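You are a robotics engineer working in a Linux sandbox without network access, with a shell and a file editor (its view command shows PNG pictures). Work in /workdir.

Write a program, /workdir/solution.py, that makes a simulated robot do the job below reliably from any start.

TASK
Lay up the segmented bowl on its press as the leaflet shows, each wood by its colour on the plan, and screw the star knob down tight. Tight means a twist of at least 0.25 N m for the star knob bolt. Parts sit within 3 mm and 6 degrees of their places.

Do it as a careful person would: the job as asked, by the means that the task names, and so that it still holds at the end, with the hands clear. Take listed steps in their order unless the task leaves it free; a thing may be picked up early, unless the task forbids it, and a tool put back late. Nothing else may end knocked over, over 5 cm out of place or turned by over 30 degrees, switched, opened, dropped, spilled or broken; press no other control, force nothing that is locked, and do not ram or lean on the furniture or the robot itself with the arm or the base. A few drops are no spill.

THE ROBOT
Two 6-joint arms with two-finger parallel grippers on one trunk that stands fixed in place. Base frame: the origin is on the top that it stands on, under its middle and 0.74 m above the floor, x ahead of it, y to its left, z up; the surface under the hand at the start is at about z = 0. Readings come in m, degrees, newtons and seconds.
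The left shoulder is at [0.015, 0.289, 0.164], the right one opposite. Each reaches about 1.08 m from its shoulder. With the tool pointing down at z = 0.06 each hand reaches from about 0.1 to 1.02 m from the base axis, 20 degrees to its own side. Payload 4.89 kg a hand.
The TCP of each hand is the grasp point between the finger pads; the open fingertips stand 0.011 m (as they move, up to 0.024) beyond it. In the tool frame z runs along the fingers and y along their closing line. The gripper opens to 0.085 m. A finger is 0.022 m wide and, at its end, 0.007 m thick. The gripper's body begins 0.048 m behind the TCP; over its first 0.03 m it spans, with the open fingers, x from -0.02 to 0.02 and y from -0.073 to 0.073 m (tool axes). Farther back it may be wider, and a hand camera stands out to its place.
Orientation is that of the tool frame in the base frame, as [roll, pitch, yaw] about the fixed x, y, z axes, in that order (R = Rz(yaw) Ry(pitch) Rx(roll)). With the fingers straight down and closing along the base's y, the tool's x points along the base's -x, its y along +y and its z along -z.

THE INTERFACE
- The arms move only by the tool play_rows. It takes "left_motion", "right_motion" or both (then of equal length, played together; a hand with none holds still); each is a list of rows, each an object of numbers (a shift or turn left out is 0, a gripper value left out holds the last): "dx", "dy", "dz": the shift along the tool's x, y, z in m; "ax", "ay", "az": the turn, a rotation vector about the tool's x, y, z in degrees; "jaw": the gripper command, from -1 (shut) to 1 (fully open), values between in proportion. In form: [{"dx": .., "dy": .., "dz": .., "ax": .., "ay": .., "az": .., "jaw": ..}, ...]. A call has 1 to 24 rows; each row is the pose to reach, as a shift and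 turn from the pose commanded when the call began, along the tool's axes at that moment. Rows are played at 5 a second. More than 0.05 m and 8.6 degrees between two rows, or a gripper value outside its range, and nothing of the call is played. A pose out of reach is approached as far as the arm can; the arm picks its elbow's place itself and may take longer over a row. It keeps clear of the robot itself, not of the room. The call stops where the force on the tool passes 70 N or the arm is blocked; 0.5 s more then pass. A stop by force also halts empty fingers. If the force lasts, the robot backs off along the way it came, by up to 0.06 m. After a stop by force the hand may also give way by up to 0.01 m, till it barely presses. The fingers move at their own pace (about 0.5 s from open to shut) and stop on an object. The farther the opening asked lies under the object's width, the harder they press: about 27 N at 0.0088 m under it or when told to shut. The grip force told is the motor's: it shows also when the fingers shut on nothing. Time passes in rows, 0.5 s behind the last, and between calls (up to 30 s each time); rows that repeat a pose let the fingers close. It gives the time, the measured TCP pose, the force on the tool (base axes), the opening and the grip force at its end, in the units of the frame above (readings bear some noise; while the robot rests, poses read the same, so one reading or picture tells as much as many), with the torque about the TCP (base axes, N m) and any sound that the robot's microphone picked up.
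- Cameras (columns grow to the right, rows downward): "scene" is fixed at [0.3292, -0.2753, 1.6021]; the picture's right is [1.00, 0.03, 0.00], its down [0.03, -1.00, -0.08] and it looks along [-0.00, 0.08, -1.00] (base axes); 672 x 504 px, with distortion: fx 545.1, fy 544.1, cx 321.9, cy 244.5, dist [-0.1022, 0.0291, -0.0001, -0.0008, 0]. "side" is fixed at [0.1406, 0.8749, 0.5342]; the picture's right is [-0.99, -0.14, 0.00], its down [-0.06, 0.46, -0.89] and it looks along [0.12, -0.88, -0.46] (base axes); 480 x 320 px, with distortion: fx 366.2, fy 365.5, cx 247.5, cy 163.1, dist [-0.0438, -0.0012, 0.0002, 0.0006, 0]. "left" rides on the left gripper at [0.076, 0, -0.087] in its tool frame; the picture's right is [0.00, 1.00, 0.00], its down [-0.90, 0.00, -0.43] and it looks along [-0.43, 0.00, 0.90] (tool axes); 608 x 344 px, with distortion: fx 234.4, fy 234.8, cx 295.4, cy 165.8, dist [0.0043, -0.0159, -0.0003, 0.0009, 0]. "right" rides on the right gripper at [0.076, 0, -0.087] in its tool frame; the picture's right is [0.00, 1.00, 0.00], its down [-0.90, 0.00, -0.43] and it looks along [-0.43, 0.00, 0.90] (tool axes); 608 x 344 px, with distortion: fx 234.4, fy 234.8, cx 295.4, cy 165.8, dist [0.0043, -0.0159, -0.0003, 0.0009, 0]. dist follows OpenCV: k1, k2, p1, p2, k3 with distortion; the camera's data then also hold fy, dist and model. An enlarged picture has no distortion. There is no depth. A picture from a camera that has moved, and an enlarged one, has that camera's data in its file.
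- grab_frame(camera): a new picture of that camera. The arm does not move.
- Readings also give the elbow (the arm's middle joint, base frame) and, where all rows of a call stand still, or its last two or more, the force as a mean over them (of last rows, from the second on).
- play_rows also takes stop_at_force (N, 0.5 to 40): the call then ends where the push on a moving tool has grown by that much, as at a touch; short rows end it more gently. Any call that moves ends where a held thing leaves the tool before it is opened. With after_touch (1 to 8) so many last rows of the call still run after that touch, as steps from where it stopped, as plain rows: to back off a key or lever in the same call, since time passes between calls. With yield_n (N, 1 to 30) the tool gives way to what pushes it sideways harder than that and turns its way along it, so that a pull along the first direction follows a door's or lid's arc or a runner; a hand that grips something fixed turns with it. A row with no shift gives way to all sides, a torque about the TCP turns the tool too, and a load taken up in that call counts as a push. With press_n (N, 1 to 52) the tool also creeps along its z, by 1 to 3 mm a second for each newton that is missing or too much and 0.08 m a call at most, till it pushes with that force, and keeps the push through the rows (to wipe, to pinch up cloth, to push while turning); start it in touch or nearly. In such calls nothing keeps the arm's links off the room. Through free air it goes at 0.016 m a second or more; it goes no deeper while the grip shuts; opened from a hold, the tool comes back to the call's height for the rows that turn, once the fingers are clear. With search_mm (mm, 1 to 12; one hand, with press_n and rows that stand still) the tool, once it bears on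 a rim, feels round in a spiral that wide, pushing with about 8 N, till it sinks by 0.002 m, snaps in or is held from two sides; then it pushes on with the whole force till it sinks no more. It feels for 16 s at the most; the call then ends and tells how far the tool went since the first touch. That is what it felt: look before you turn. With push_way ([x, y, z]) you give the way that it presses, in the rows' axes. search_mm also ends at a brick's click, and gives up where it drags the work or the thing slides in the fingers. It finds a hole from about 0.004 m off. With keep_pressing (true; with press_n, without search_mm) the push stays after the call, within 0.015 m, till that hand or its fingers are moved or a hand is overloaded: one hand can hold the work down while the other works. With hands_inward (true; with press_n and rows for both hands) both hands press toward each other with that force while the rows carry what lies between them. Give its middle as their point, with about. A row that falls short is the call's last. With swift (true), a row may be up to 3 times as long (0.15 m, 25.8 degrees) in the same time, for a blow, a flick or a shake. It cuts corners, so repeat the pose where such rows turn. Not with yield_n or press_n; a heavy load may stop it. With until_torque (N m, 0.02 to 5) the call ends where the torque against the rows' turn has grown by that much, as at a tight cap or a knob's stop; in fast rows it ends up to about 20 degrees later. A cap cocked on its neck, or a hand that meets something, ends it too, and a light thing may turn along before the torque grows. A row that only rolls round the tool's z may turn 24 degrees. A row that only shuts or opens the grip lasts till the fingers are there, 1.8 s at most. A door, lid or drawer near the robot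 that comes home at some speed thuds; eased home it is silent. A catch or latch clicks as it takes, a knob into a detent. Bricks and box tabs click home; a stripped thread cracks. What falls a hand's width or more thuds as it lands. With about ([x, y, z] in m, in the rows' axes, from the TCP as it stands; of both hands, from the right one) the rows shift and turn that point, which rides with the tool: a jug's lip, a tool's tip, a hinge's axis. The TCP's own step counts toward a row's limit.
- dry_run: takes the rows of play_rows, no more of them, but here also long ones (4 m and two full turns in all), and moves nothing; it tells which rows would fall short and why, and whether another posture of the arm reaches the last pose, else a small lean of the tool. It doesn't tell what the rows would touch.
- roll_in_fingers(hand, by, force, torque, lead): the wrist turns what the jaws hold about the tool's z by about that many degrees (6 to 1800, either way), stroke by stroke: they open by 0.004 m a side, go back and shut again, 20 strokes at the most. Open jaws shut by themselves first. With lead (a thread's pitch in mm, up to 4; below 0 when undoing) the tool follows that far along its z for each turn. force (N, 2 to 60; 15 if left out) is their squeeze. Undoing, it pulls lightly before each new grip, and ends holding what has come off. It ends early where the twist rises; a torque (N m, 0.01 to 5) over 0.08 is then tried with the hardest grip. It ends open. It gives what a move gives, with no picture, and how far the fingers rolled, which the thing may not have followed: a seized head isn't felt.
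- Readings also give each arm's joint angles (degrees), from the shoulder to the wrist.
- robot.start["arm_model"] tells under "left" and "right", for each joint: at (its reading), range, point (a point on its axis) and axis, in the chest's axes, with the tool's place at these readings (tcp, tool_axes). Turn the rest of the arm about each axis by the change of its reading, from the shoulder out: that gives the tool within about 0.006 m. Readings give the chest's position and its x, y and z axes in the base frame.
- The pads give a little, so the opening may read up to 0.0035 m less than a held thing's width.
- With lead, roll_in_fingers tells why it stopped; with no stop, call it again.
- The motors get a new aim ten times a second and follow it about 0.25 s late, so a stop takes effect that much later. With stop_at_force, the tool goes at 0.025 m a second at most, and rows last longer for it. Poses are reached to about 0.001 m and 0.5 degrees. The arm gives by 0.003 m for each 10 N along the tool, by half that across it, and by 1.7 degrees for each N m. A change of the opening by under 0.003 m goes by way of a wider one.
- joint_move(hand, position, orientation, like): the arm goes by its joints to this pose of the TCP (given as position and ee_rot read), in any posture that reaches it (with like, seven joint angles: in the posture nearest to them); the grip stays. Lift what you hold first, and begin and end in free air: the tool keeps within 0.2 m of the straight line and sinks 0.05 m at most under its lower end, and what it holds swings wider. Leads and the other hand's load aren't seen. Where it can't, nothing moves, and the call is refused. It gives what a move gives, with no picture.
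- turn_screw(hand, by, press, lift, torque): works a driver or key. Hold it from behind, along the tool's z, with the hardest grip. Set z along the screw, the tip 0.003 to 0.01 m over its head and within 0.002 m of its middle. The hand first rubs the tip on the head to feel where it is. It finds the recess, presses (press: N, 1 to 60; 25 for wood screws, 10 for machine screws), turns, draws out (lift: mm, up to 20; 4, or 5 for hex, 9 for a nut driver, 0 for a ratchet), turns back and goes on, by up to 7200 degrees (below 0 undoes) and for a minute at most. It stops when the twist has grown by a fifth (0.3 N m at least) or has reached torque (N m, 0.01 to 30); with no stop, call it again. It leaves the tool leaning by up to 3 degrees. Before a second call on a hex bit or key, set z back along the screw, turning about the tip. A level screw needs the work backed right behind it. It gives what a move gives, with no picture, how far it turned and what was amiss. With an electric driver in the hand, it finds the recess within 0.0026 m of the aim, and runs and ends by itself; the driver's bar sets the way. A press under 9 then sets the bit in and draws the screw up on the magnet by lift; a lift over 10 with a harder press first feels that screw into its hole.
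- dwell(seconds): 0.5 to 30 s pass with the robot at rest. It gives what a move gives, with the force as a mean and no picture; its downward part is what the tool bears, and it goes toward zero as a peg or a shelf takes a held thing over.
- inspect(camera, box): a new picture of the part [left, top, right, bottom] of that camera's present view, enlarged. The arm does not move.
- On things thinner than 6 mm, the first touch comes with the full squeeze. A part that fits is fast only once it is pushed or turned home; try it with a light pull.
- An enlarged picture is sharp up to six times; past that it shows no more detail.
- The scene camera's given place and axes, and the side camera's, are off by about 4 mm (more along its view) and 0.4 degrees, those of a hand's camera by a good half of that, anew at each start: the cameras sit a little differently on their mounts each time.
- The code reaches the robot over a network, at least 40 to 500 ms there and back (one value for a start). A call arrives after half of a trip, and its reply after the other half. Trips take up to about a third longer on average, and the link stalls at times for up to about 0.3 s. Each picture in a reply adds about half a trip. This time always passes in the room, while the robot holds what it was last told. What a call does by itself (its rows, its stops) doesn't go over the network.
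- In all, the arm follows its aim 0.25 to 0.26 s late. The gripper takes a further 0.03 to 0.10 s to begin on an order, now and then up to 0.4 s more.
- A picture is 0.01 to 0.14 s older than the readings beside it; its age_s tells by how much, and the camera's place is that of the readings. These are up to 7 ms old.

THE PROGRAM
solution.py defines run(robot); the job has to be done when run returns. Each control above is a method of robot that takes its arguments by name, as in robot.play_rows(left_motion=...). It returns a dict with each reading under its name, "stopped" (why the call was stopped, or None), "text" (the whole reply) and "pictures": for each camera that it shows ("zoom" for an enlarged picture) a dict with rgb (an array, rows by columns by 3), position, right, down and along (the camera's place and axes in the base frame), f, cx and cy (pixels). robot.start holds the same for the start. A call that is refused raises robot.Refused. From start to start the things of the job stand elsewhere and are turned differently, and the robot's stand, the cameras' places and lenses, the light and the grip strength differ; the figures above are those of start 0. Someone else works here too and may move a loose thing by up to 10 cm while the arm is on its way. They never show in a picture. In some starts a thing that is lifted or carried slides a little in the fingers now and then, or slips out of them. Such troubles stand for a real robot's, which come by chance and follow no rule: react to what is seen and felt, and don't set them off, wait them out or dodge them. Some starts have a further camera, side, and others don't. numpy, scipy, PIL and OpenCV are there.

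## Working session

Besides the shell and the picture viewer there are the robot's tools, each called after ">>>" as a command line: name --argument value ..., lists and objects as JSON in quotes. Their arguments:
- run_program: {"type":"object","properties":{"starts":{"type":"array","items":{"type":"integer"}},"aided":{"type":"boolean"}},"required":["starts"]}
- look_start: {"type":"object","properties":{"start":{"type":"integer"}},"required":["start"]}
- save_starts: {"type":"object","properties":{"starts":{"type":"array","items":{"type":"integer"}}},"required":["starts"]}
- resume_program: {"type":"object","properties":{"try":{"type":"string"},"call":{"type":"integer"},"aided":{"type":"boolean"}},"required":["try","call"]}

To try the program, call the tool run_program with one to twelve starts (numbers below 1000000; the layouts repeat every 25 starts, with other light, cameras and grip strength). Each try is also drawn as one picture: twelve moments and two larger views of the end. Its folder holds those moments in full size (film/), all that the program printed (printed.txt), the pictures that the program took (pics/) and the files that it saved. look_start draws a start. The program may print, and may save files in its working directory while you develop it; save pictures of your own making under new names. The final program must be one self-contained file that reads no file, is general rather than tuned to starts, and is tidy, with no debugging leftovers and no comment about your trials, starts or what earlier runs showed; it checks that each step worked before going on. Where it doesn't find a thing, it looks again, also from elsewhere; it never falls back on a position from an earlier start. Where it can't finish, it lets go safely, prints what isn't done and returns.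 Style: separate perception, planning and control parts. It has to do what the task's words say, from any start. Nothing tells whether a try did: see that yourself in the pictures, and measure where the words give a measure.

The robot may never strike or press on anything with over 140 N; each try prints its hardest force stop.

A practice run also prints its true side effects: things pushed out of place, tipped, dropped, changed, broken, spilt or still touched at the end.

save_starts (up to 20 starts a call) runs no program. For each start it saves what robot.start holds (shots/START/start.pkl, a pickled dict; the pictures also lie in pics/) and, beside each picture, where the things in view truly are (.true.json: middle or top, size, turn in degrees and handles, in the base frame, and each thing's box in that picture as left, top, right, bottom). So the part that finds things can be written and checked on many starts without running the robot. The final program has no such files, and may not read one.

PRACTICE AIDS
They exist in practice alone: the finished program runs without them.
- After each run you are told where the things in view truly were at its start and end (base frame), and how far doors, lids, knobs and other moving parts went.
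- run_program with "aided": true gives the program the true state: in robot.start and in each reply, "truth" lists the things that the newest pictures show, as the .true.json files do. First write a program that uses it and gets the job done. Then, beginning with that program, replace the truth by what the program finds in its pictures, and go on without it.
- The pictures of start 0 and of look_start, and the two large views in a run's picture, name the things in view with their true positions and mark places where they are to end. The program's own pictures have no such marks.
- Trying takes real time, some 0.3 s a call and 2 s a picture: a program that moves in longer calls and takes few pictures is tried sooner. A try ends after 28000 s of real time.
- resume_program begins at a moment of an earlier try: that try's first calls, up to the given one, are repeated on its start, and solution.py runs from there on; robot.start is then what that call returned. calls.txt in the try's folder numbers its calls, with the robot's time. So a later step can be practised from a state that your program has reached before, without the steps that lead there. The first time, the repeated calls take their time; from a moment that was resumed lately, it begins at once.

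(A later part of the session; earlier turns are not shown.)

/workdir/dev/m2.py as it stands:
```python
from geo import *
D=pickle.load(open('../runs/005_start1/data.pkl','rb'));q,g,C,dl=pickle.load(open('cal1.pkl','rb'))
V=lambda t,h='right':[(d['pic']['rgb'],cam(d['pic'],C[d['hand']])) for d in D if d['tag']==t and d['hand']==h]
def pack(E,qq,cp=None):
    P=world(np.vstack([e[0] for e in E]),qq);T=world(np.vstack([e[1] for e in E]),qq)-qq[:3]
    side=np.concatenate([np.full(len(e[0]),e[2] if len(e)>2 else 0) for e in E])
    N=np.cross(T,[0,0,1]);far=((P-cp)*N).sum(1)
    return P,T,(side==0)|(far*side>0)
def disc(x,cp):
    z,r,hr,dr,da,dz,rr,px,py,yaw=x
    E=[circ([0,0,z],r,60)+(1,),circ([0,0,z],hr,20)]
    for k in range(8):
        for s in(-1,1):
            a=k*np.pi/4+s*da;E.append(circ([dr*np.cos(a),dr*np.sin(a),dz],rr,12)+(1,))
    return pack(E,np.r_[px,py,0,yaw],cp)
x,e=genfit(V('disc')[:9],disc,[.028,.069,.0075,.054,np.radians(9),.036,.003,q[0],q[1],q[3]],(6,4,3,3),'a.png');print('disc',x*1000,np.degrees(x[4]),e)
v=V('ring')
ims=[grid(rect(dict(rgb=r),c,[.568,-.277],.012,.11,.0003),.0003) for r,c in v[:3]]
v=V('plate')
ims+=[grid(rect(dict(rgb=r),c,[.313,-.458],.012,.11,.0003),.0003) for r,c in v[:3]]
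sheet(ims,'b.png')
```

```bash
cd /workdir; ls; ls dev runs shots; cat dev/lib0.py; cat dev/kin0.py
```

```text
dev
pics
runs
shots
solution.py
start0
dev:
a.png
b.png
ba.py
c.png
cal1.pkl
d.png
geo.py
kin0.py
lay.py
lc.png
lib0.py
lr.png
m0.png
m1.png
m1.py
m2.png
m2.py
m3.png
m3.py
m4.py
m5.py
mont.py
sb.png
sc.png
sheet.py

runs:
002_start1
003_start1
004_start1
005_start1
006_start1
007_start1
008_start1

shots:
0
1
10
11
12
13
14
15
16
17
18
19
2
3
4
5
6
7
8
9
import numpy as np, cv2, math, pickle
from scipy.spatial.transform import Rotation as Rot
def Rrpy(r): return Rot.from_euler('xyz',r,degrees=True).as_matrix()
def down(yaw=0,pitch=0):
    return Rot.from_euler('z',yaw,degrees=True).as_matrix()@Rot.from_euler('y',pitch,degrees=True).as_matrix()@np.diag([-1.,1,-1])
class Arm:
    def __init__(s,robot,name):
        s.robot=robot;s.name=name;s.sync(robot.start)
    def sync(s,r):
        s.p=np.array(r[s.name+'_position']);s.R=Rrpy(r[s.name+'_ee_rot']);s.last=r
    def go(s,p,R=None,jaw=None,step=0.04,astep=8,hold=1,**kw):
        p=np.array(p,float);R=s.R if R is None else R
        while True:
            d=s.R.T@(p-s.p);w=Rot.from_matrix(s.R.T@R).as_rotvec(degrees=True)
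            n=max(1,math.ceil(np.linalg.norm(d)/step),math.ceil(np.linalg.norm(w)/astep))
            m=min(n,24-hold)
            rows=[]
            for i in list(range(1,m+1))+[m]*hold:
                row=dict(zip(['dx','dy','dz','ax','ay','az'],map(float,np.r_[d,w]*i/n)))
                if jaw is not None: row['jaw']=jaw
                rows.append(row)
            r=s.robot.play_rows(**{s.name+'_motion':rows},**kw)
            s.last=r
            if r['stopped']:
                print('STOP',r['stopped']);s.sync(r);return r
            s.p=s.p+s.R@d*m/n;s.R=s.R@Rot.from_rotvec(w*m/n,degrees=True).as_matrix()
            if m==n:return r
def proj(pic,P):
    d=np.array(P)-pic['position']
    return pic['cx']+pic['f']*(d@pic['right'])/(d@pic['along']),pic['cy']+pic['f']*(d@pic['down'])/(d@pic['along'])
CAMP=np.array([0.076,0,-0.087]);CAMR=np.array([[0,1,0],[-0.9023,0,-0.4311],[-0.4311,0,0.9023]])
def campic(arm):
    return dict(position=arm.p+arm.R@CAMP,right=arm.R@CAMR[0],down=arm.R@CAMR[1],along=arm.R@CAMR[2],f=234.4,cx=295.4,cy=165.8)
DATA=[]
def snap(arm,P,rad,tag):
    pic=campic(arm);u,v=proj(pic,P);d=(np.array(P)-pic['position'])@pic['along'];h=234.4*rad/d
    box=[max(0,int(u-h)),max(0,int(v-h)),min(608,int(u+h)),min(344,int(v+h))]
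    r=arm.robot.inspect(camera=arm.name,box=box)
    DATA.append(dict(tag=tag,hand=arm.name,pic=r['pictures']['zoom'],box=box,cmd=(arm.p.copy(),arm.R.copy()),last={k:v for k,v in arm.last.items() if k!='pictures'}))
def view(arm,P,h,yaw,pitch=0,xoff=0.04):
    R=down(yaw,pitch)
    return arm.go(np.array(P)-R@np.array([xoff,0,h]),R,hold=2)
def save(): pickle.dump(DATA,open('data.pkl','wb'))
def fk(side,q):
    j1,j2,j4,j5,j6,j7=np.radians(q);z=np.array([0,0,1.]);f=np.array([np.cos(j1),np.sin(j1),0]);s=np.cross(z,f)
    ph=j2+j4-j5;n=np.sin(ph)*f+np.cos(ph)*z;u=np.cross(s,n);zt=np.cos(j6)*s-np.sin(j6)*n
    p=np.array([.06,-.42,.164])+.425*(np.sin(j2)*f+np.cos(j2)*z)+.392*(np.sin(j2+j4)*f+np.cos(j2+j4)*z)+.134*s+.1*u+.242*zt
    x=-u*np.cos(j7)-np.cross(zt,u)*np.sin(j7);R=np.c_[x,np.cross(zt,x),zt]
    if side=='left':
        M=np.diag([1,-1,1.]);p=M@p;R=M@R@M
    return p,R
def joints(A): return np.delete(A.last[A.name+'_joint angles'],2)
def jgo(A,q):
    q0=joints(A);q=np.array(q,float);n=int(abs(q-q0).max()/25)+1
    for k in range(1,n+1): A.go(*fk(A.name,q0+(q-q0)*k/n),hold=0)
    print('jgo',q,joints(A))
def dry(A,poses):
    rows=[dict(zip(['dx','dy','dz','ax','ay','az'],map(float,np.r_[A.R.T@(np.array(p)-A.p),Rot.from_matrix(A.R.T@R).as_rotvec(degrees=True)]))) for p,R in poses]
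    return A.robot.dry_run(**{A.name+'_motion':rows})
```

```bash
cd /workdir; cat dev/geo.py; cat dev/ba.py; cat dev/sheet.py
```

```text
import numpy as np,cv2,pickle
from scipy.spatial.transform import Rotation as Rot
from scipy.optimize import least_squares
from scipy.ndimage import map_coordinates,gaussian_filter
from sheet import sheet
def cam(pic,corr=None):
    R=np.array([pic['right'],pic['down'],pic['along']]).T;u,_,vt=np.linalg.svd(R);R=u@vt;p=np.array(pic['position'],float)
    fs=1
    if corr is not None:
        p=p+R@corr[:3];R=R@Rot.from_rotvec(corr[3:6]).as_matrix()
        if len(corr)>6: fs=1+corr[6]
    return p,R,pic['f']*fs,pic['cx'],pic['cy']
def pr(c,P):
    p,R,f,cx,cy=c;d=(P-p)@R
    return np.stack([cx+f*d[...,0]/d[...,2],cy+f*d[...,1]/d[...,2]],-1)
def rect(pic,c,ctr,z,half,res,yaw=0):
    n=int(2*half/res);g=(np.arange(n)-(n-1)/2)*res
    X,Y=np.meshgrid(g,-g);cs,sn=np.cos(yaw),np.sin(yaw)
    P=np.stack([ctr[0]+cs*X-sn*Y,ctr[1]+sn*X+cs*Y,np.full_like(X,z)],-1)
    uv=pr(c,P).astype(np.float32)
    return cv2.remap(pic['rgb'],uv[...,0],uv[...,1],cv2.INTER_CUBIC)
def grid(im,res,step=0.01):
    im=im.copy();n=im.shape[0];c=(n-1)/2
    for k in range(-30,31):
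        u=int(round(c+k*step/res))
        if 0<=u<n:
            col=np.array([255,0,255]) if k==0 else np.array([0,0,255])
            im[u]=(im[u]*0.6+col*0.4);im[:,u]=im[:,u]*0.6+col*0.4
    return im
def find_edges(img,uv,nrm,W,reach,minstr=3):
    """img float HxWx3; W per-sample channel weights (signed) or None -> colour magnitude"""
    s=np.arange(-reach-2,reach+2.01,0.5)
    t=np.stack([-nrm[:,1],nrm[:,0]],1)
    prof=0
    for k in (-1.5,0,1.5):
        q=(uv[:,None]+s[None,:,None]*nrm[:,None]+k*t[:,None]).astype(np.float32)
        prof=prof+cv2.remap(img,q[...,0],q[...,1],cv2.INTER_CUBIC,borderMode=cv2.BORDER_REPLICATE)/3
    g=(prof[:,4:]-prof[:,:-4])/2; s=s[2:-2]
    sc=np.linalg.norm(g,axis=2) if W is None else np.einsum('nsc,nc->ns',g,W)
    i=np.argmax(sc[:,1:-1],1)+1;n=np.arange(len(uv))
    a,b,c=sc[n,i-1],sc[n,i],sc[n,i+1]
    off=s[i]+0.25*(a-c)/np.minimum(a-2*b+c,-1e-6)
    h,w=img.shape[:2]
    ok=(b>minstr)&(b>=a)&(b>=c)&(uv[:,0]>reach+3)&(uv[:,0]<w-reach-4)&(uv[:,1]>reach+3)&(uv[:,1]<h-reach-4)
    return off,ok,b
def normals(c,P,T):
    uv=pr(c,P);t=pr(c,P+1e-4*T)-uv;t/=np.linalg.norm(t,axis=1)[:,None]
    return uv,np.stack([t[:,1],-t[:,0]],1)
def circ(c,r,n=36,a0=0,a1=2*np.pi):
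    a=a0+(np.arange(n)+.5)/n*(a1-a0);e=np.stack([np.cos(a),np.sin(a),0*a],1)
    return np.array(c)+r*e,np.stack([-np.sin(a),np.cos(a),0*a],1)
def line(a,b,n=10):
    a=np.array(a,float);b=np.array(b,float);t=np.linspace(.08,.92,n)[:,None]
    return a+t*(b-a),np.tile((b-a)/np.linalg.norm(b-a),(n,1))
def world(P,q): return P@Rot.from_euler('z',q[3]).as_matrix().T+q[:3]
def genfit(views,model,x0,reaches=(8,4,3),path=None,minstr=3):
    """views: [(rgb,cam)], model(x,campos)->P,T,valid"""
    x=np.array(x0,float);imgs=[gaussian_filter(v[0].astype(np.float32),(.6,.6,0)) for v in views]
    for reach in reaches:
        obs=[]
        for (rgb,c),im in zip(views,imgs):
            P,T,val=model(x,c[0]);uv,n=normals(c,P,T);off,ok,st=find_edges(im,uv,n,None,reach,minstr);ok&=val
            obs.append((ok,(uv+off[:,None]*n)[ok],n[ok]))
        def res(y):
            return np.concatenate([((pr(c,model(y,c[0])[0][ok])-uv)*n).sum(1) for (rgb,c),(ok,uv,n) in zip(views,obs)]+[(y-x0)*1.0])
        s=least_squares(res,x,loss='cauchy',f_scale=0.5,x_scale=1e-3);x=s.x
    if path:
        out=[]
        for (rgb,c) in views:
            im=cv2.resize(rgb,None,fx=1.5,fy=1.5,interpolation=cv2.INTER_CUBIC);P,T,val=model(x,c[0])
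            for u in pr(c,P[val]): cv2.circle(im,tuple(np.round(((u+.5)*1.5-.5)*8).astype(int)),8,(255,0,255),-1,cv2.LINE_AA,3)
            out.append(im[:,150:-150])
        sheet(out,path)
    return x,np.median(abs(s.fun))
np.set_printoptions(suppress=True,precision=2,linewidth=170)
from geo import *
import sys
D=[d for d in pickle.load(open('../runs/005_start1/data.pkl','rb')) if d['tag'] in('press','disc')]
def plan(g):
    r1,r2,r3,r4,g1,g2,bc,bb,br=g
    P=[];T=[];W=[];N=[]
    for ring,(ra,rb,gap,off) in enumerate([(r1,r2,g1,0),(r3,r4,g2,22.5)]):
        for k in range(8):
            col=[['c','b'],['c','r']][ring][k%2];b=dict(c=bc,b=bb,r=br)[col]
            a0=np.radians(off+45*k);h=np.radians(22.5-gap)
            w=[0,0,1] if col=='c' else [0,-1,0]
            a=a0+np.linspace(-.9,.9,12)*h;er=np.stack([np.cos(a),np.sin(a),0*a],1);et=np.stack([-np.sin(a),np.cos(a),0*a],1)
            P+=[er*(ra-b),er*(rb+b)];N+=[er,-er]
            rr=np.linspace(.15,.85,5)*(rb-ra)+ra
            for sg in(-1,1):
                a=a0+sg*h;er=np.array([np.cos(a),np.sin(a),0]);et=np.array([-np.sin(a),np.cos(a),0])
                P.append(rr[:,None]*er+sg*b*et);N.append(np.tile(-sg*et,(5,1)))
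            W+=[w]*34
    P=np.vstack(P);N=np.vstack(N)
    return P,np.cross([0,0,1],N),np.array(W,float),N
def unpack(x):
    return x[:4],np.r_[x[4:11],0,x[11]][[0,1,2,3,4,5,6,7,8]],{'right':x[12:19],'left':x[19:26]},x[26:30]
def world(P,q): return P@Rot.from_euler('z',q[3]).as_matrix().T+q[:3]
x=np.r_[0.38,-0.05,0.018,0,.077,.0995,.1035,.1205,2.4,2.4,0,0,np.zeros(18)]
imgs=[gaussian_filter(d['pic']['rgb'].astype(np.float32),(.6,.6,0)) for d in D]
for reach in (7,4,3):
    q,g,C,dl=unpack(x);P,T,W,N=plan(g);obs=[]
    for d,im in zip(D,imgs):
        qq=q+(dl if d['hand']=='left' else 0)
        c=cam(d['pic'],C[d['hand']]);Pw=world(P,qq);uv,n=normals(c,Pw,world(T,qq)-qq[:3])
        n*=np.sign(((pr(c,world(P+1e-4*N,qq))-uv)*n).sum(1))[:,None]
        off,ok,st=find_edges(im,uv,n,W,reach,8)
        ok&=np.linalg.norm(P,axis=1)>0.08
        obs.append((ok,(uv+off[:,None]*n)[ok],n[ok]))
    def res(x,split=False):
        q,g,C,dl=unpack(x);P=plan(g)[0];r=[]
        for d,(ok,uv,n) in zip(D,obs):
            r.append(((pr(cam(d['pic'],C[d['hand']]),world(P[ok],q+(dl if d['hand']=='left' else 0)))-uv)*n).sum(1))
        return r if split else np.concatenate(r+[[(x[4]-.077)*1000]])
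    s=least_squares(res,x,loss='soft_l1',f_scale=0.3,x_scale='jac');x=s.x
    print(reach,np.median(abs(s.fun)))
np.set_printoptions(suppress=True,precision=3,linewidth=150)
q,g,C,dl=unpack(x);print('press',q*1000,'geom',g*1000,'left-right',dl*1000);print({k:v*1000 for k,v in C.items()})
P=plan(g)[0]
for d,(ok,uv,n),r in zip(D,obs,res(x,True)):
    qq=q+(dl if d['hand']=='left' else 0)
    f=lambda e:((pr(cam(d['pic'],C[d['hand']]),world(P[ok],qq+e))-uv)*n).sum(1)
    s=least_squares(f,np.zeros(4),loss='soft_l1',f_scale=0.3,x_scale=1e-3)
    print(d['hand'],d['tag'],d['pic']['age_s'],ok.sum(),np.median(abs(r)).round(2),np.median(abs(s.fun)).round(2),s.x*1000)
pickle.dump((q,g,C,dl),open('cal1.pkl','wb'))
import pickle,sys,cv2,numpy as np
def sheet(ims,path,cols=3):
    ims=[np.ascontiguousarray(i) for i in ims]
    h=max(i.shape[0] for i in ims);w=max(i.shape[1] for i in ims)
    rows=(len(ims)+cols-1)//cols
    g=np.zeros((rows*h,cols*w,3),np.uint8)
    for k,i in enumerate(ims): g[k//cols*h:k//cols*h+i.shape[0],k%cols*w:k%cols*w+i.shape[1]]=i
    cv2.imwrite(path,g[:,:,::-1])
```

View /workdir/start0/pics/000_scene.png

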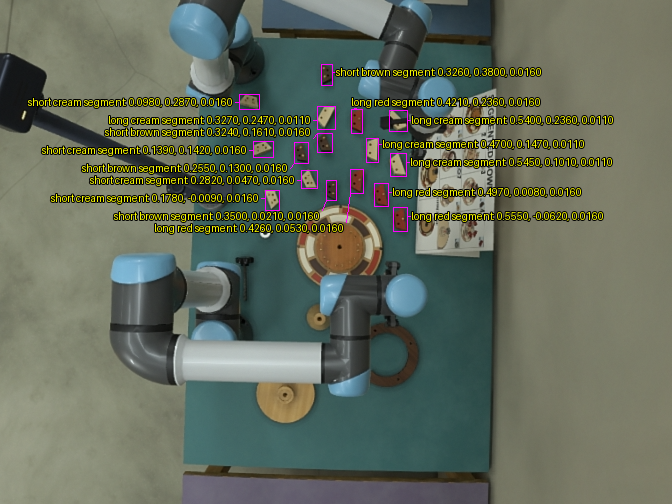

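```bash
cd /workdir; ls runs/*/ ; ls runs/002_start1/pics | head -30; python -c "
import pickle
for r in ['005','006','007']:
    D=pickle.load(open(f'runs/{r}_start1/data.pkl','rb'))
    print(r,len(D)); print([ (d.get('tag'),d.get('hand')) for d in D])
s=pickle.load(open('shots/1/start.pkl','rb'))
print(s.keys()); print({k:(v.keys()) for k,v in s['pictures'].items()}); print(s['arm_model'])
"; cat shots/1/pics/*scene.true.json | head -40
```

```text
runs/002_start1/:
pics

runs/003_start1/:
calls.txt
film
film.png
pics
printed.txt
solution.py

runs/004_start1/:
calls.txt
film
film.png
pics
printed.txt
solution.py

runs/005_start1/:
calls.txt
data.pkl
film
film.png
pics
printed.txt
solution.py

runs/006_start1/:
calls.txt
data.pkl
film
film.png
pics
printed.txt
solution.py

runs/007_start1/:
calls.txt
data.pkl
film
film.png
pics
printed.txt
solution.py

runs/008_start1/:
calls.txt
data.pkl
film
film.png
pics
printed.txt
solution.py
000_left.json
000_left.png
000_right.json
000_right.png
000_scene.json
000_scene.png
000_side.json
000_side.png
005 89
[('press', 'right'), ('disc', 'right'), ('press', 'right'), ('disc', 'right'), ('press', 'right'), ('disc', 'right'), ('press', 'right'), ('disc', 'right'), ('press', 'right'), ('disc', 'right'), ('press', 'right'), ('disc', 'right'), ('press', 'right'), ('disc', 'right'), ('press', 'right'), ('disc', 'right'), ('press', 'right'), ('disc', 'right'), ('press', 'right'), ('disc', 'right'), ('ring', 'right'), ('ring', 'right'), ('ring', 'right'), ('ring', 'right'), ('ring', 'right'), ('plate', 'right'), ('boss', 'right'), ('plate', 'right'), ('boss', 'right'), ('plate', 'right'), ('boss', 'right'), ('plate', 'right'), ('boss', 'right'), ('plate', 'right'), ('boss', 'right'), ('washer', 'right'), ('washer', 'right'), ('washer',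 'right'), ('washer', 'right'), ('washer', 'right'), ('bolt', 'right'), ('bolt', 'right'), ('bolt', 'right'), ('bolt', 'right'), ('bolt', 'right'), ('press', 'left'), ('disc', 'left'), ('press', 'left'), ('disc', 'left'), ('press', 'left'), ('disc', 'left'), ('press', 'left'), ('disc', 'left'), ('press', 'left'), ('disc', 'left'), ('press', 'left'), ('disc', 'left'), ('press', 'left'), ('disc', 'left'), ('press', 'left'), ('disc', 'left'), ('press', 'left'), ('disc', 'left'), ('press', 'left'), ('disc', 'left'), ('sc', 'left'), ('sc', 'left'), ('sc', 'left'), ('sc', 'left'), ('sc', 'left'), ('sc', 'left'), ('sb', 'left'), ('sb', 'left'), ('sb', 'left'), ('sb', 'left'), ('sb', 'left'), ('sb', 'left'), ('lr', 'left'), ('lr', 'left'), ('lr', 'left'), ('lr', 'left'), ('lr', 'left'), ('lr', 'left'), ('lc', 'left'), ('lc', 'left'), ('lc', 'left'), ('lc', 'left'), ('lc', 'left'), ('lc', 'left')]
006 6
[('pre', 'left'), ('held', 'left'), ('held', 'left'), ('held', 'left'), ('held', 'left'), ('put', 'left')]
007 10
[('grip', 'left'), ('grip', 'left'), ('grip', 'left'), ('grip', 'left'), ('post', 'right'), ('post', 'right'), ('park', 'scene'), ('park', 'side'), ('park', 'right'), ('park', 'left')]
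dict_keys(['stopped', 'text', 'time_s', 'left_position', 'left_ee_rot', 'left_wrist_force', 'left_torque', 'left_finger_gap', 'left_gripper_force', 'left_joint angles', 'left_elbow', 'right_position', 'right_ee_rot', 'right_wrist_force', 'right_torque', 'right_finger_gap', 'right_gripper_force', 'right_joint angles', 'right_elbow', 'chest position', 'chest axes', 'pictures', 'arm_model'])
{'scene': dict_keys(['position', 'right', 'down', 'along', 'f', 'cx', 'cy', 'fy', 'dist', 'model', 'age_s', 'rgb']), 'right': dict_keys(['position', 'right', 'down', 'along', 'f', 'cx', 'cy', 'fy', 'dist', 'model', 'age_s', 'rgb']), 'left': dict_keys(['position', 'right', 'down', 'along', 'f', 'cx', 'cy', 'fy', 'dist', 'model', 'age_s', 'rgb']), 'side': dict_keys(['position', 'right', 'down', 'along', 'f', 'cx', 'cy', 'fy', 'dist', 'model', 'age_s', 'rgb'])}
{'left': {'at': [-6.78, -9.54, 0.0, 98.1, 88.57, 90.0, -6.79], 'range': [[-170.0, 170.0], [-95.0, 112.0], [0.0, 0.0], [2.0, 164.0], [-66.0, 273.0], [-170.0, 170.0], [-175.0, 175.0]], 'point': [[0.06, 0.42, 0.0], [0.0763, 0.283, 0.0], [0.0763, 0.283, 0.0], [-0.0091, 0.4047, 0.4192], [0.38, 0.451, 0.429], [0.395, 0.3249, 0.429], [0.4943, 0.3367, 0.329]], 'axis': [[0.0, 0.0, -1.0], [-0.118, 0.993, 0.0], [0.0, 0.0, 0.0], [-0.118, 0.993, 0.0], [0.118, -0.993, 0.0], [0.993, 0.118, 0.0001], [-0.0001, 0.0001, 1.0]], 'slides': [False, False, False, False, False, False, False], 'tcp': [0.4943, 0.3367, 0.1869], 'tool_axes': [[-1.0, 0.0002, -0.0001], [0.0002, 1.0, -0.0001], [0.0001, -0.0001, -1.0]]}, 'right': {'at': [11.14, 9.97, 0.0, 88.7, 98.68, 90.0, 11.15], 'range': [[-170.0, 170.0], [-95.0, 112.0], [0.0, 0.0], [2.0, 164.0], [-66.0, 273.0], [-170.0, 170.0], [-175.0, 175.0]], 'point': [[0.06, -0.42, 0.0], [0.0333, -0.2846, 0.0], [0.0333, -0.2846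, 0.0], [0.1308, -0.3989, 0.4186], [0.511, -0.3241, 0.3595], [0.4865, -0.1995, 0.3595], [0.5846, -0.1801, 0.2596]], 'axis': [[0.0, 0.0, 1.0], [-0.1932, 0.9812, 0.0], [0.0, 0.0, 0.0], [-0.1932, 0.9812, 0.0], [0.1932, -0.9812, 0.0], [-0.9812, -0.1932, -0.0001], [0.0001, 0.0, -1.0]], 'slides': [False, False, False, False, False, False, False], 'tcp': [0.5846, -0.1801, 0.1175], 'tool_axes': [[-1.0, 0.0002, -0.0001], [0.0002, 1.0, 0.0], [0.0001, 0.0, -1.0]]}}
{"time_s": 0.0, "things": [{"name": "short cream segment", "centre": [0.151, 0.143, 0.016], "size": [0.059, 0.028, 0.031], "yaw": 15.0, "tilt": 0, "foot_top_z": [0.0, 0.031], "box": [264, 272, 277, 296]}, {"name": "short brown segment", "centre": [0.298, 0.236, 0.016], "size": [0.059, 0.028, 0.031], "yaw": -114.0, "tilt": 0, "foot_top_z": [0.0, 0.031], "box": [240, 205, 263, 227]}, {"name": "short cream segment", "centre": [0.204, 0.392, 0.016], "size": [0.059, 0.028, 0.031], "yaw": 110.0, "tilt": 0, "foot_top_z": [0.0, 0.031], "box": [167, 231, 193, 245]}, {"name": "short brown segment", "centre": [0.366, 0.254, 0.016], "size": [0.059, 0.028, 0.031], "yaw": -77.0, "tilt": 0, "foot_top_z": [0.0, 0.031], "box": [238, 182, 262, 196]}, {"name": "short cream segment", "centre": [0.217, 0.217, 0.016], "size": [0.059, 0.028, 0.031], "yaw": -117.0, "tilt": 0, "foot_top_z": [0.0, 0.031], "box": [239, 238, 261, 260]}, {"name": "short brown segment", "centre": [0.367, 0.145, 0.016], "size": [0.059, 0.028, 0.031], "yaw": -89.0, "tilt": 0, "foot_top_z": [0.0, 0.031], "box": [282, 191, 306, 208]}, {"name": "short cream segment", "centre": [0.311, 0.141, 0.016], "size": [0.059, 0.028, 0.031], "yaw": 64.0, "tilt": 0, "foot_top_z": [0.0, 0.031], "box": [275, 212, 298, 234]}, {"name": "short brown segment", "centre": [0.277, 0.355, 0.016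], "size": [0.059, 0.028, 0.031], "yaw": 147.0, "tilt": 0, "foot_top_z": [0.0, 0.031], "box": [192, 204, 215, 227]}, {"name": "long red segment", "centre": [0.426, 0.151, 0.016], "size": [0.069, 0.03, 0.031], "yaw": -116.0, "tilt": 0, "foot_top_z": [0.0, 0.031], "box": [286, 164, 311, 188]}, {"name": "long cream segment", "centre": [0.531, 0.257, 0.011], "size": [0.069, 0.03, 0.022], "yaw": -92.0, "tilt": 0, "foot_top_z": [0.0, 0.022], "box": [255, 118, 282, 138]}, {"name": "long red segment", "centre": [0.384, 0.343, 0.016], "size": [0.069, 0.03, 0.031], "yaw": -115.0, "tilt": 0, "foot_top_z": [0.0, 0.031], "box": [207, 161, 233, 185]}, {"name": "long cream segment", "centre": [0.373, 0.442, 0.011], "size": [0.069, 0.03, 0.022], "yaw": 6.0, "tilt": 0, "foot_top_z": [0.0, 0.022], "box": [171, 154, 189, 183]}, {"name": "long red segment", "centre": [0.559, 0.077, 0.016], "size": [0.069, 0.03, 0.031], "yaw": -77.0, "tilt": 0, "foot_top_z": [0.0, 0.031], "box": [325, 128, 352, 142]}, {"name": "long cream segment", "centre": [0.444, 0.245, 0.011], "size": [0.069, 0.03, 0.022], "yaw": -88.0, "tilt": 0, "foot_top_z": [0.0, 0.022], "box": [250, 152, 277, 170]}, {"name": "long red segment", "centre": [0.495, 0.149, 0.016], "size": [0.069, 0.03, 0.031], "yaw": -92.0, "tilt": 0, "foot_top_z": [0.0, 0.031], "box": [292, 141, 318, 161]}, {"name": "long cream segment", "centre": [0.488, 0.428, 0.011], "size": [0.069, 0.03, 0.022], "yaw": -24.0, "tilt": 0, "foot_top_z": [0.0, 0.022], "box": [184, 115, 209, 140]}]}
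```

```bash
cd /workdir; cat dev/m3.py dev/m4.py dev/m5.py dev/lay.py | head -150; cat runs/006_start1/printed.txt | head -60
```

```text
exec(open('m2.py').read().split('def disc')[0])
def ring(x,cp):
    px,py,yaw,z,ro,ri,rh,hr,zi=x
    E=[circ([0,0,z-.001],ro,60)+(1,),circ([0,0,z],ri,60)+(-1,)]
    for k in range(4): E.append(circ([rh*np.cos(k*np.pi/2),rh*np.sin(k*np.pi/2),z],hr,16))
    return pack(E,np.r_[px,py,0,yaw],cp)
x,e=genfit(V('ring'),ring,[.5675,-.2805,np.radians(30.7),.012,.093,.063,.078,.0035,0],(4,3,3),'a.png');print('ring',x*1000,e)
def plate(x,cp):
    px,py,z,ro,zb,rb,rr,zr,rh,rc,zh=x
    E=[circ([0,0,z],ro,60)+(1,),circ([0,0,zb],rb,40),circ([0,0,zb],rr,40),circ([0,0,zr],rc,20),circ([0,0,zh],rh,20)+(-1,)]
    return pack(E,np.r_[px,py,0,0],cp)
x,e=genfit(V('plate')+V('boss'),plate,[.3083,-.4567,.013,.085,.034,.024,.0165,.029,.005,.0068,.027],(6,4,3,3),'b.png');print('plate',x*1000,e)
def washer(x,cp):
    px,py,z,ro,ri,rc,zi=x
    E=[circ([0,0,z-.001],ro,60)+(1,),circ([0,0,z],rc,30),circ([0,0,zi],ri,30)+(-1,)]
    return pack(E,np.r_[px,py,0,0],cp)
from numpy.linalg import lstsq
def tri(views,uvs):
    A=[];b=[]
    for (r,c),uv in zip(views,uvs):
        p,R,f,cx,cy=c;d=R@np.array([(uv[0]-cx)/f,(uv[1]-cy)/f,1]);d/=np.linalg.norm(d);M=np.eye(3)-np.outer(d,d);A.append(M);b.append(M@p)
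    return lstsq(np.vstack(A),np.concatenate(b))[0]
w=tri(V('washer')[:3],[(302,150),(318,178),(330,198)]);print(w)
x,e=genfit(V('washer'),washer,[w[0],w[1],w[2],.0155,.0055,.007,w[2]-.001],(6,4,3,3),'c.png');print('washer',x*1000,e)
print('boss',tri(V('boss')[:3],[(300,157),(326,184),(318,210)]),tri(V('boss')[:3],[(300,163),(326,186),(318,205)]))
b=V('bolt');t=tri(b[:3],[(338,272),(200,208),(198,197)]);n=tri(b[:3],[(282,88),(390,149),(383,161)]);print(t,n,np.linalg.norm(t-n))
ims=[grid(rect(dict(rgb=r),c,[.235,-.16],.016,.08,.0002,np.arctan2(*(t-n)[1::-1])),.0002) for r,c in b]
sheet(ims,'d.png')
from geo import *
import json
for i in range(20):
    T=json.load(open(f'../shots/{i}/pics/000_scene.true.json'))['things']
    for t in T:
        d=np.array(t['centre'][:2])-[.06,.42];r=np.linalg.norm(d)
        if r<0.185:
            b=np.degrees(np.arctan2(d[1],d[0]));print(i,t['name'],round(r*1000),round(b),'rel',round((t['yaw']-b+90)%180-90))
D=pickle.load(open('../runs/007_start1/data.pkl','rb'))
def ray(p,uv):
    K=np.array([[p['f'],0,p['cx']],[0,p.get('fy',p['f']),p['cy']],[0,0,1]])
    x,y=cv2.undistortPoints(np.array([[uv]],float),K,np.array(p.get('dist',np.zeros(5))))[0,0]
    d=np.array(p['along'])+x*np.array(p['right'])+y*np.array(p['down']);return np.array(p['position']),d/np.linalg.norm(d)
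def tri(*a):
    A=[];b=[]
    for p,uv in a:
        o,d=ray(p,uv);M=np.eye(3)-np.outer(d,d);A.append(M);b.append(M@o)
    x,res=np.linalg.lstsq(np.vstack(A),np.concatenate(b))[:2];return (x*1000).round(),np.sqrt(res)*1000
sc,sd=D[6]['pic'],D[7]['pic'];h=json.load(open('../runs/004_start1/pics/003_right.json'))
print('leaf br',tri((sc,(400,128)),(sd,(975-672,146))))
print('leaf bl',tri((sc,(241,96)),(sd,(947-672,70))))
print('leaf tr',tri((sc,(431,19)),(sd,(1035-672,71)),(h,(153,227))))
print('leaf tl',tri((sd,(990-672,21)),(h,(517,223))))
print('vase top',tri((sc,(456,249)),(sd,(886-672,172)),(D[2]['pic'],(1425-1216,167))))
print('post front',tri((sc,(319,333)),(sd,(800-672,122)),(D[5]['pic'],(1532-1216,558-346))))
print('post rod',tri((sc,(310,362)),(D[5]['pic'],(1482-1216,572-346))))
print('post top',tri((sc,(311,361)),(D[5]['pic'],(1488-1216,528-346))))
p=D[3]['pic']
for n,uv in dict(cam=(250,596-346),cam2=(242,596-346),box=(320,597-346),box2=(327,608-346),box3=(320,585-346),tip=(296,531-346),w1=(276,640-346),w2=(319,640-346),k1=(286,585-346),k2=(306,585-346)).items():
    o,d=ray(p,uv);P=o+d*(-.12-o[1])/d[1];print(n,(P-[.45,-.12,.22])*1000)
p=D[0]['pic']
for n,uv in dict(tip=(279,184),k1=(259,238),k2=(332,238),k3=(265,212),k4=(325,212),b1=(274,262),b2=(318,262)).items():
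    o,d=ray(p,uv);P=o+d*(-.12-o[1])/d[1];print(n,(P-[.45,-.12,.22])*1000)
sheet([cv2.resize(D[k]['pic']['rgb'][170:344,210:390],None,fx=4,fy=4,interpolation=cv2.INTER_CUBIC) for k in (0,3)],'a.png',2)
from geo import *
D=pickle.load(open('../runs/005_start1/data.pkl','rb'));q,g,C,dl=pickle.load(open('cal1.pkl','rb'))
for h in('left','right'):
  for corr in (None,C[h]):
    o=[]
    for d in D:
        if d['hand']!=h: continue
        R=Rot.from_euler('xyz',d['last'][h+'_ee_rot'],degrees=True).as_matrix();p=np.array(d['last'][h+'_position']);c=cam(d['pic'],corr)
        o.append(np.r_[R.T@(c[0]-p)*1000,Rot.from_matrix(R.T@c[1]).as_euler('zyx',degrees=True)])
    print(h,np.mean(o,0),np.std(o,0))
for i in range(8):
    s=pickle.load(open(f'../shots/{i}/start.pkl','rb'));o=[]
    for h in('left','right'):
        R=Rot.from_euler('xyz',s[h+'_ee_rot'],degrees=True).as_matrix();p=np.array(s[h+'_position']);c=cam(s['pictures'][h])
        o+=[np.r_[R.T@(c[0]-p)*1000,Rot.from_matrix(R.T@c[1]).as_euler('zyx',degrees=True)]]
    print(i,*o)
from geo import *
import json
def rectfull(p,z=0.015,res=0.002):
    X,Y=np.meshgrid(np.arange(-.1,.85,res),np.arange(.65,-.75,-res))
    X,Y=X.T[::-1],Y.T[::-1]
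    P=np.stack([X,Y,np.full_like(X,z)],-1)-p['position'];d=P@np.array([p['right'],p['down'],p['along']]).T
    x,y=d[...,0]/d[...,2],d[...,1]/d[...,2];r2=x*x+y*y;k=p['dist'];f=1+k[0]*r2+k[1]*r2*r2
    return cv2.remap(p['rgb'],(p['cx']+p['f']*x*f).astype(np.float32),(p['cy']+p['fy']*y*f).astype(np.float32),cv2.INTER_LINEAR)
ims=[]
for i in range(20):
    s=pickle.load(open(f'../shots/{i}/start.pkl','rb'));im=rectfull(s['pictures']['scene']);cv2.putText(im,str(i),(10,30),0,1,(255,0,0),2);ims.append(im)
    T=json.load(open(f'../shots/{i}/pics/000_scene.true.json'))['things'];P=np.array([t['centre'][:2] for t in T])
    dl=np.linalg.norm(P-[.06,.42],axis=1);dp=np.linalg.norm(P,axis=1);dr=np.linalg.norm(P-[.06,-.42],axis=1)
    dd=np.linalg.norm(P[:,None]-P[None],axis=2)+np.eye(len(P))
    print(i,len(T),'left',np.sort(dl)[:3].round(3)*1000,P[dl.argmin()]*1000,'pole',dp.min().round(3),P[dp.argmin()]*1000,'maxx',P[:,0].max(),'maxy',P[:,1].max(),'miny',P[:,1].min(),'near',dd.min().round(3),[ (t['centre'],t['size']) for t in T if 'ring' in t['name']])
sheet(ims[:12],'a.png',3);sheet(ims[12:],'b.png',3)
[ 0.4  0.2  1.7  0.3 -0.1  0. ]
dwell [0.5 0.3 1.5 0.  0.  0. ]
dwell [0.5 0.3 1.5 0.  0.  0. ]
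dwell [0.5 0.3 1.5 0.  0.  0. ]
dwell [0.5 0.3 1.5 0.  0.  0. ]
0 0.3 [0.5 0.3 1.5 0.  0.  0. ]
0 0.6 [ 0.9 -0.6  1.6  0.   0.   0. ]
0 0.8999999999999999 [ 0.9 -0.6  1.7  0.   0.   0. ]
0 1.2 [ 0.9 -0.8  0.2  0.   0.   0. ]
0 1.5 [ 0.8 -0.8  0.3  0.   0.   0. ]
0 1.2 [ 0.9 -0.8  0.3  0.   0.   0. ]
0 0.8999999999999999 [ 0.5  0.3 -0.5  0.   0.   0. ]
0 0.6 [ 0.5  0.3 -0.5  0.   0.   0. ]
0 0.3 [ 0.5  0.3 -0.5  0.   0.   0. ]
0 0.0 [-0.5  0.1 -0.5  0.   0.   0. ]
1 0.3 [ 0.2  1.4 -0.7  0.   0.   0. ]
1 0.6 [ 0.1  2.2 -0.7  0.   0.   0. ]
1 0.8999999999999999 [ 0.1  2.2 -0.8  0.   0.   0. ]
1 1.2 [ 0.1  2.2 -0.8  0.   0.   0. ]
1 1.5 [ 0.1  2.2 -0.8  0.   0.   0. ]
1 1.2 [ 0.1  2.2 -0.8  0.   0.   0. ]
1 0.8999999999999999 [0.2 1.  0.5 0.  0.  0. ]
1 0.6 [-0.9  0.9  0.4  0.   0.   0. ]
1 0.3 [-0.8  1.   0.3  0.   0.   0. ]
1 0.0 [-0.9  0.9  0.4  0.   0.   0. ]
2 0.3 [-0.9  0.9  0.3  0.   0.   0. ]
2 0.6 [-1.2 -0.1  0.   0.   0.   0. ]
2 0.8999999999999999 [-1.   0.2  0.1  0.   0.   0. ]
2 1.2 [-0.2  0.5  0.2  0.   0.   0. ]
2 1.5 [-0.4  0.5  1.4  0.   0.   0. ]
2 1.2 [-0.4  0.5  1.3  0.   0.   0. ]
2 0.8999999999999999 [-0.1  0.2  0.   0.   0.   0. ]
2 0.6 [-0.1  0.2  0.1  0.   0.   0. ]
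2 0.3 [-0.1  0.2  0.1  0.   0.   0. ]
2 0.0 [-0.1  0.2  0.1  0.   0.   0. ]
 servo [-0.1  0.2  0.1  0.   0.   0. ] [0.6, -0.1, -0.2]
 servo [-0.1 -0.6  0.   0.   0.   0. ] [0.9, -0.2, 0.2]
 servo [-0.1  0.4  0.1  0.   0.   0. ] [-0.7, 0.0, 0.2]
 servo [-0.2  0.5  1.   0.   0.   0. ] [0.8, 0.4, 0.2]
 servo [-0.1 -0.4 -0.9  0.   0.   0. ]
STOP stopped in row 17 (left hand): the force on the tool changed by as much as was asked; the commanded pose now lies on the row's line, as far along as the tool got
0.085 [0.2202, 0.0295, 0.0106] [-0.7, 0.2, 1.1] 0.0852 stopped in row 17 (left hand): the force on the tool changed by as much as was asked; the commanded pose now lies on the row's line, as far along as the tool got
STOP stopped in row 13 (left hand): the force on the tool changed by as much as was asked; the commanded pose now lies on the row's line, as far along as the tool got
0.06 [0.2199, 0.0303, 0.019] [0.4, -0.7, 0.4] 0.0596 stopped in row 13 (left hand): the force on the tool changed by as much as was asked; the commanded pose now lies on the row's line, as far along as the tool got
STOP stopped in row 12 (left hand): the force on the tool changed by as much as was asked; the commanded pose now lies on the row's line, as far along as the tool got
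0.045 [0.2201, 0.0294, 0.0219] [0.0, 0.2, 0.7] 0.0446 stopped in row 12 (left hand): the force on the tool changed by as much as was asked; the commanded pose now lies on the row's line, as far along as the tool got
STOP stopped in row 10 (left hand): the force on the tool changed by as much as was asked; the commanded pose now lies on the row's line, as far along as the tool got
0.028 [0.2191, 0.0305, 0.0237] [0.9, 0.1, 0.1] 0.0279 stopped in row 10 (left hand): the force on the tool changed by as much as was asked; the commanded pose now lies on the row's line, as far along as the tool got
STOP stopped in row 10 (left hand): the force on the tool changed by as much as was asked; the commanded pose now lies on the row's line, as far along as the tool got
0.0 [0.2202, 0.0306, 0.024] [-1.1, 0.1, 0.5] 0.0 stopped in row 10 (left hand): the force on the tool changed by as much as was asked; the commanded pose now lies on the row's line, as far along as the tool got
time_s: 70.0
left_position: [0.2202, 0.0306, 0.024]
left_ee_rot: [180.0, -0.1, -180.0]
left_wrist_force: [-1.1, 0.1, 0.5]
left_torque: [0.01, 0.05, -0.01]
left_finger_gap: 0.0
left_gripper_force: 31.2
left_joint angles: [49.0, 9.4, 0.0, 134.7, 144.0, 90.0, 49.0]
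left_elbow: [0.1004, 0.3624, 0.5854]
right_position: [0.4499, -0.4179, 0.2995]
```

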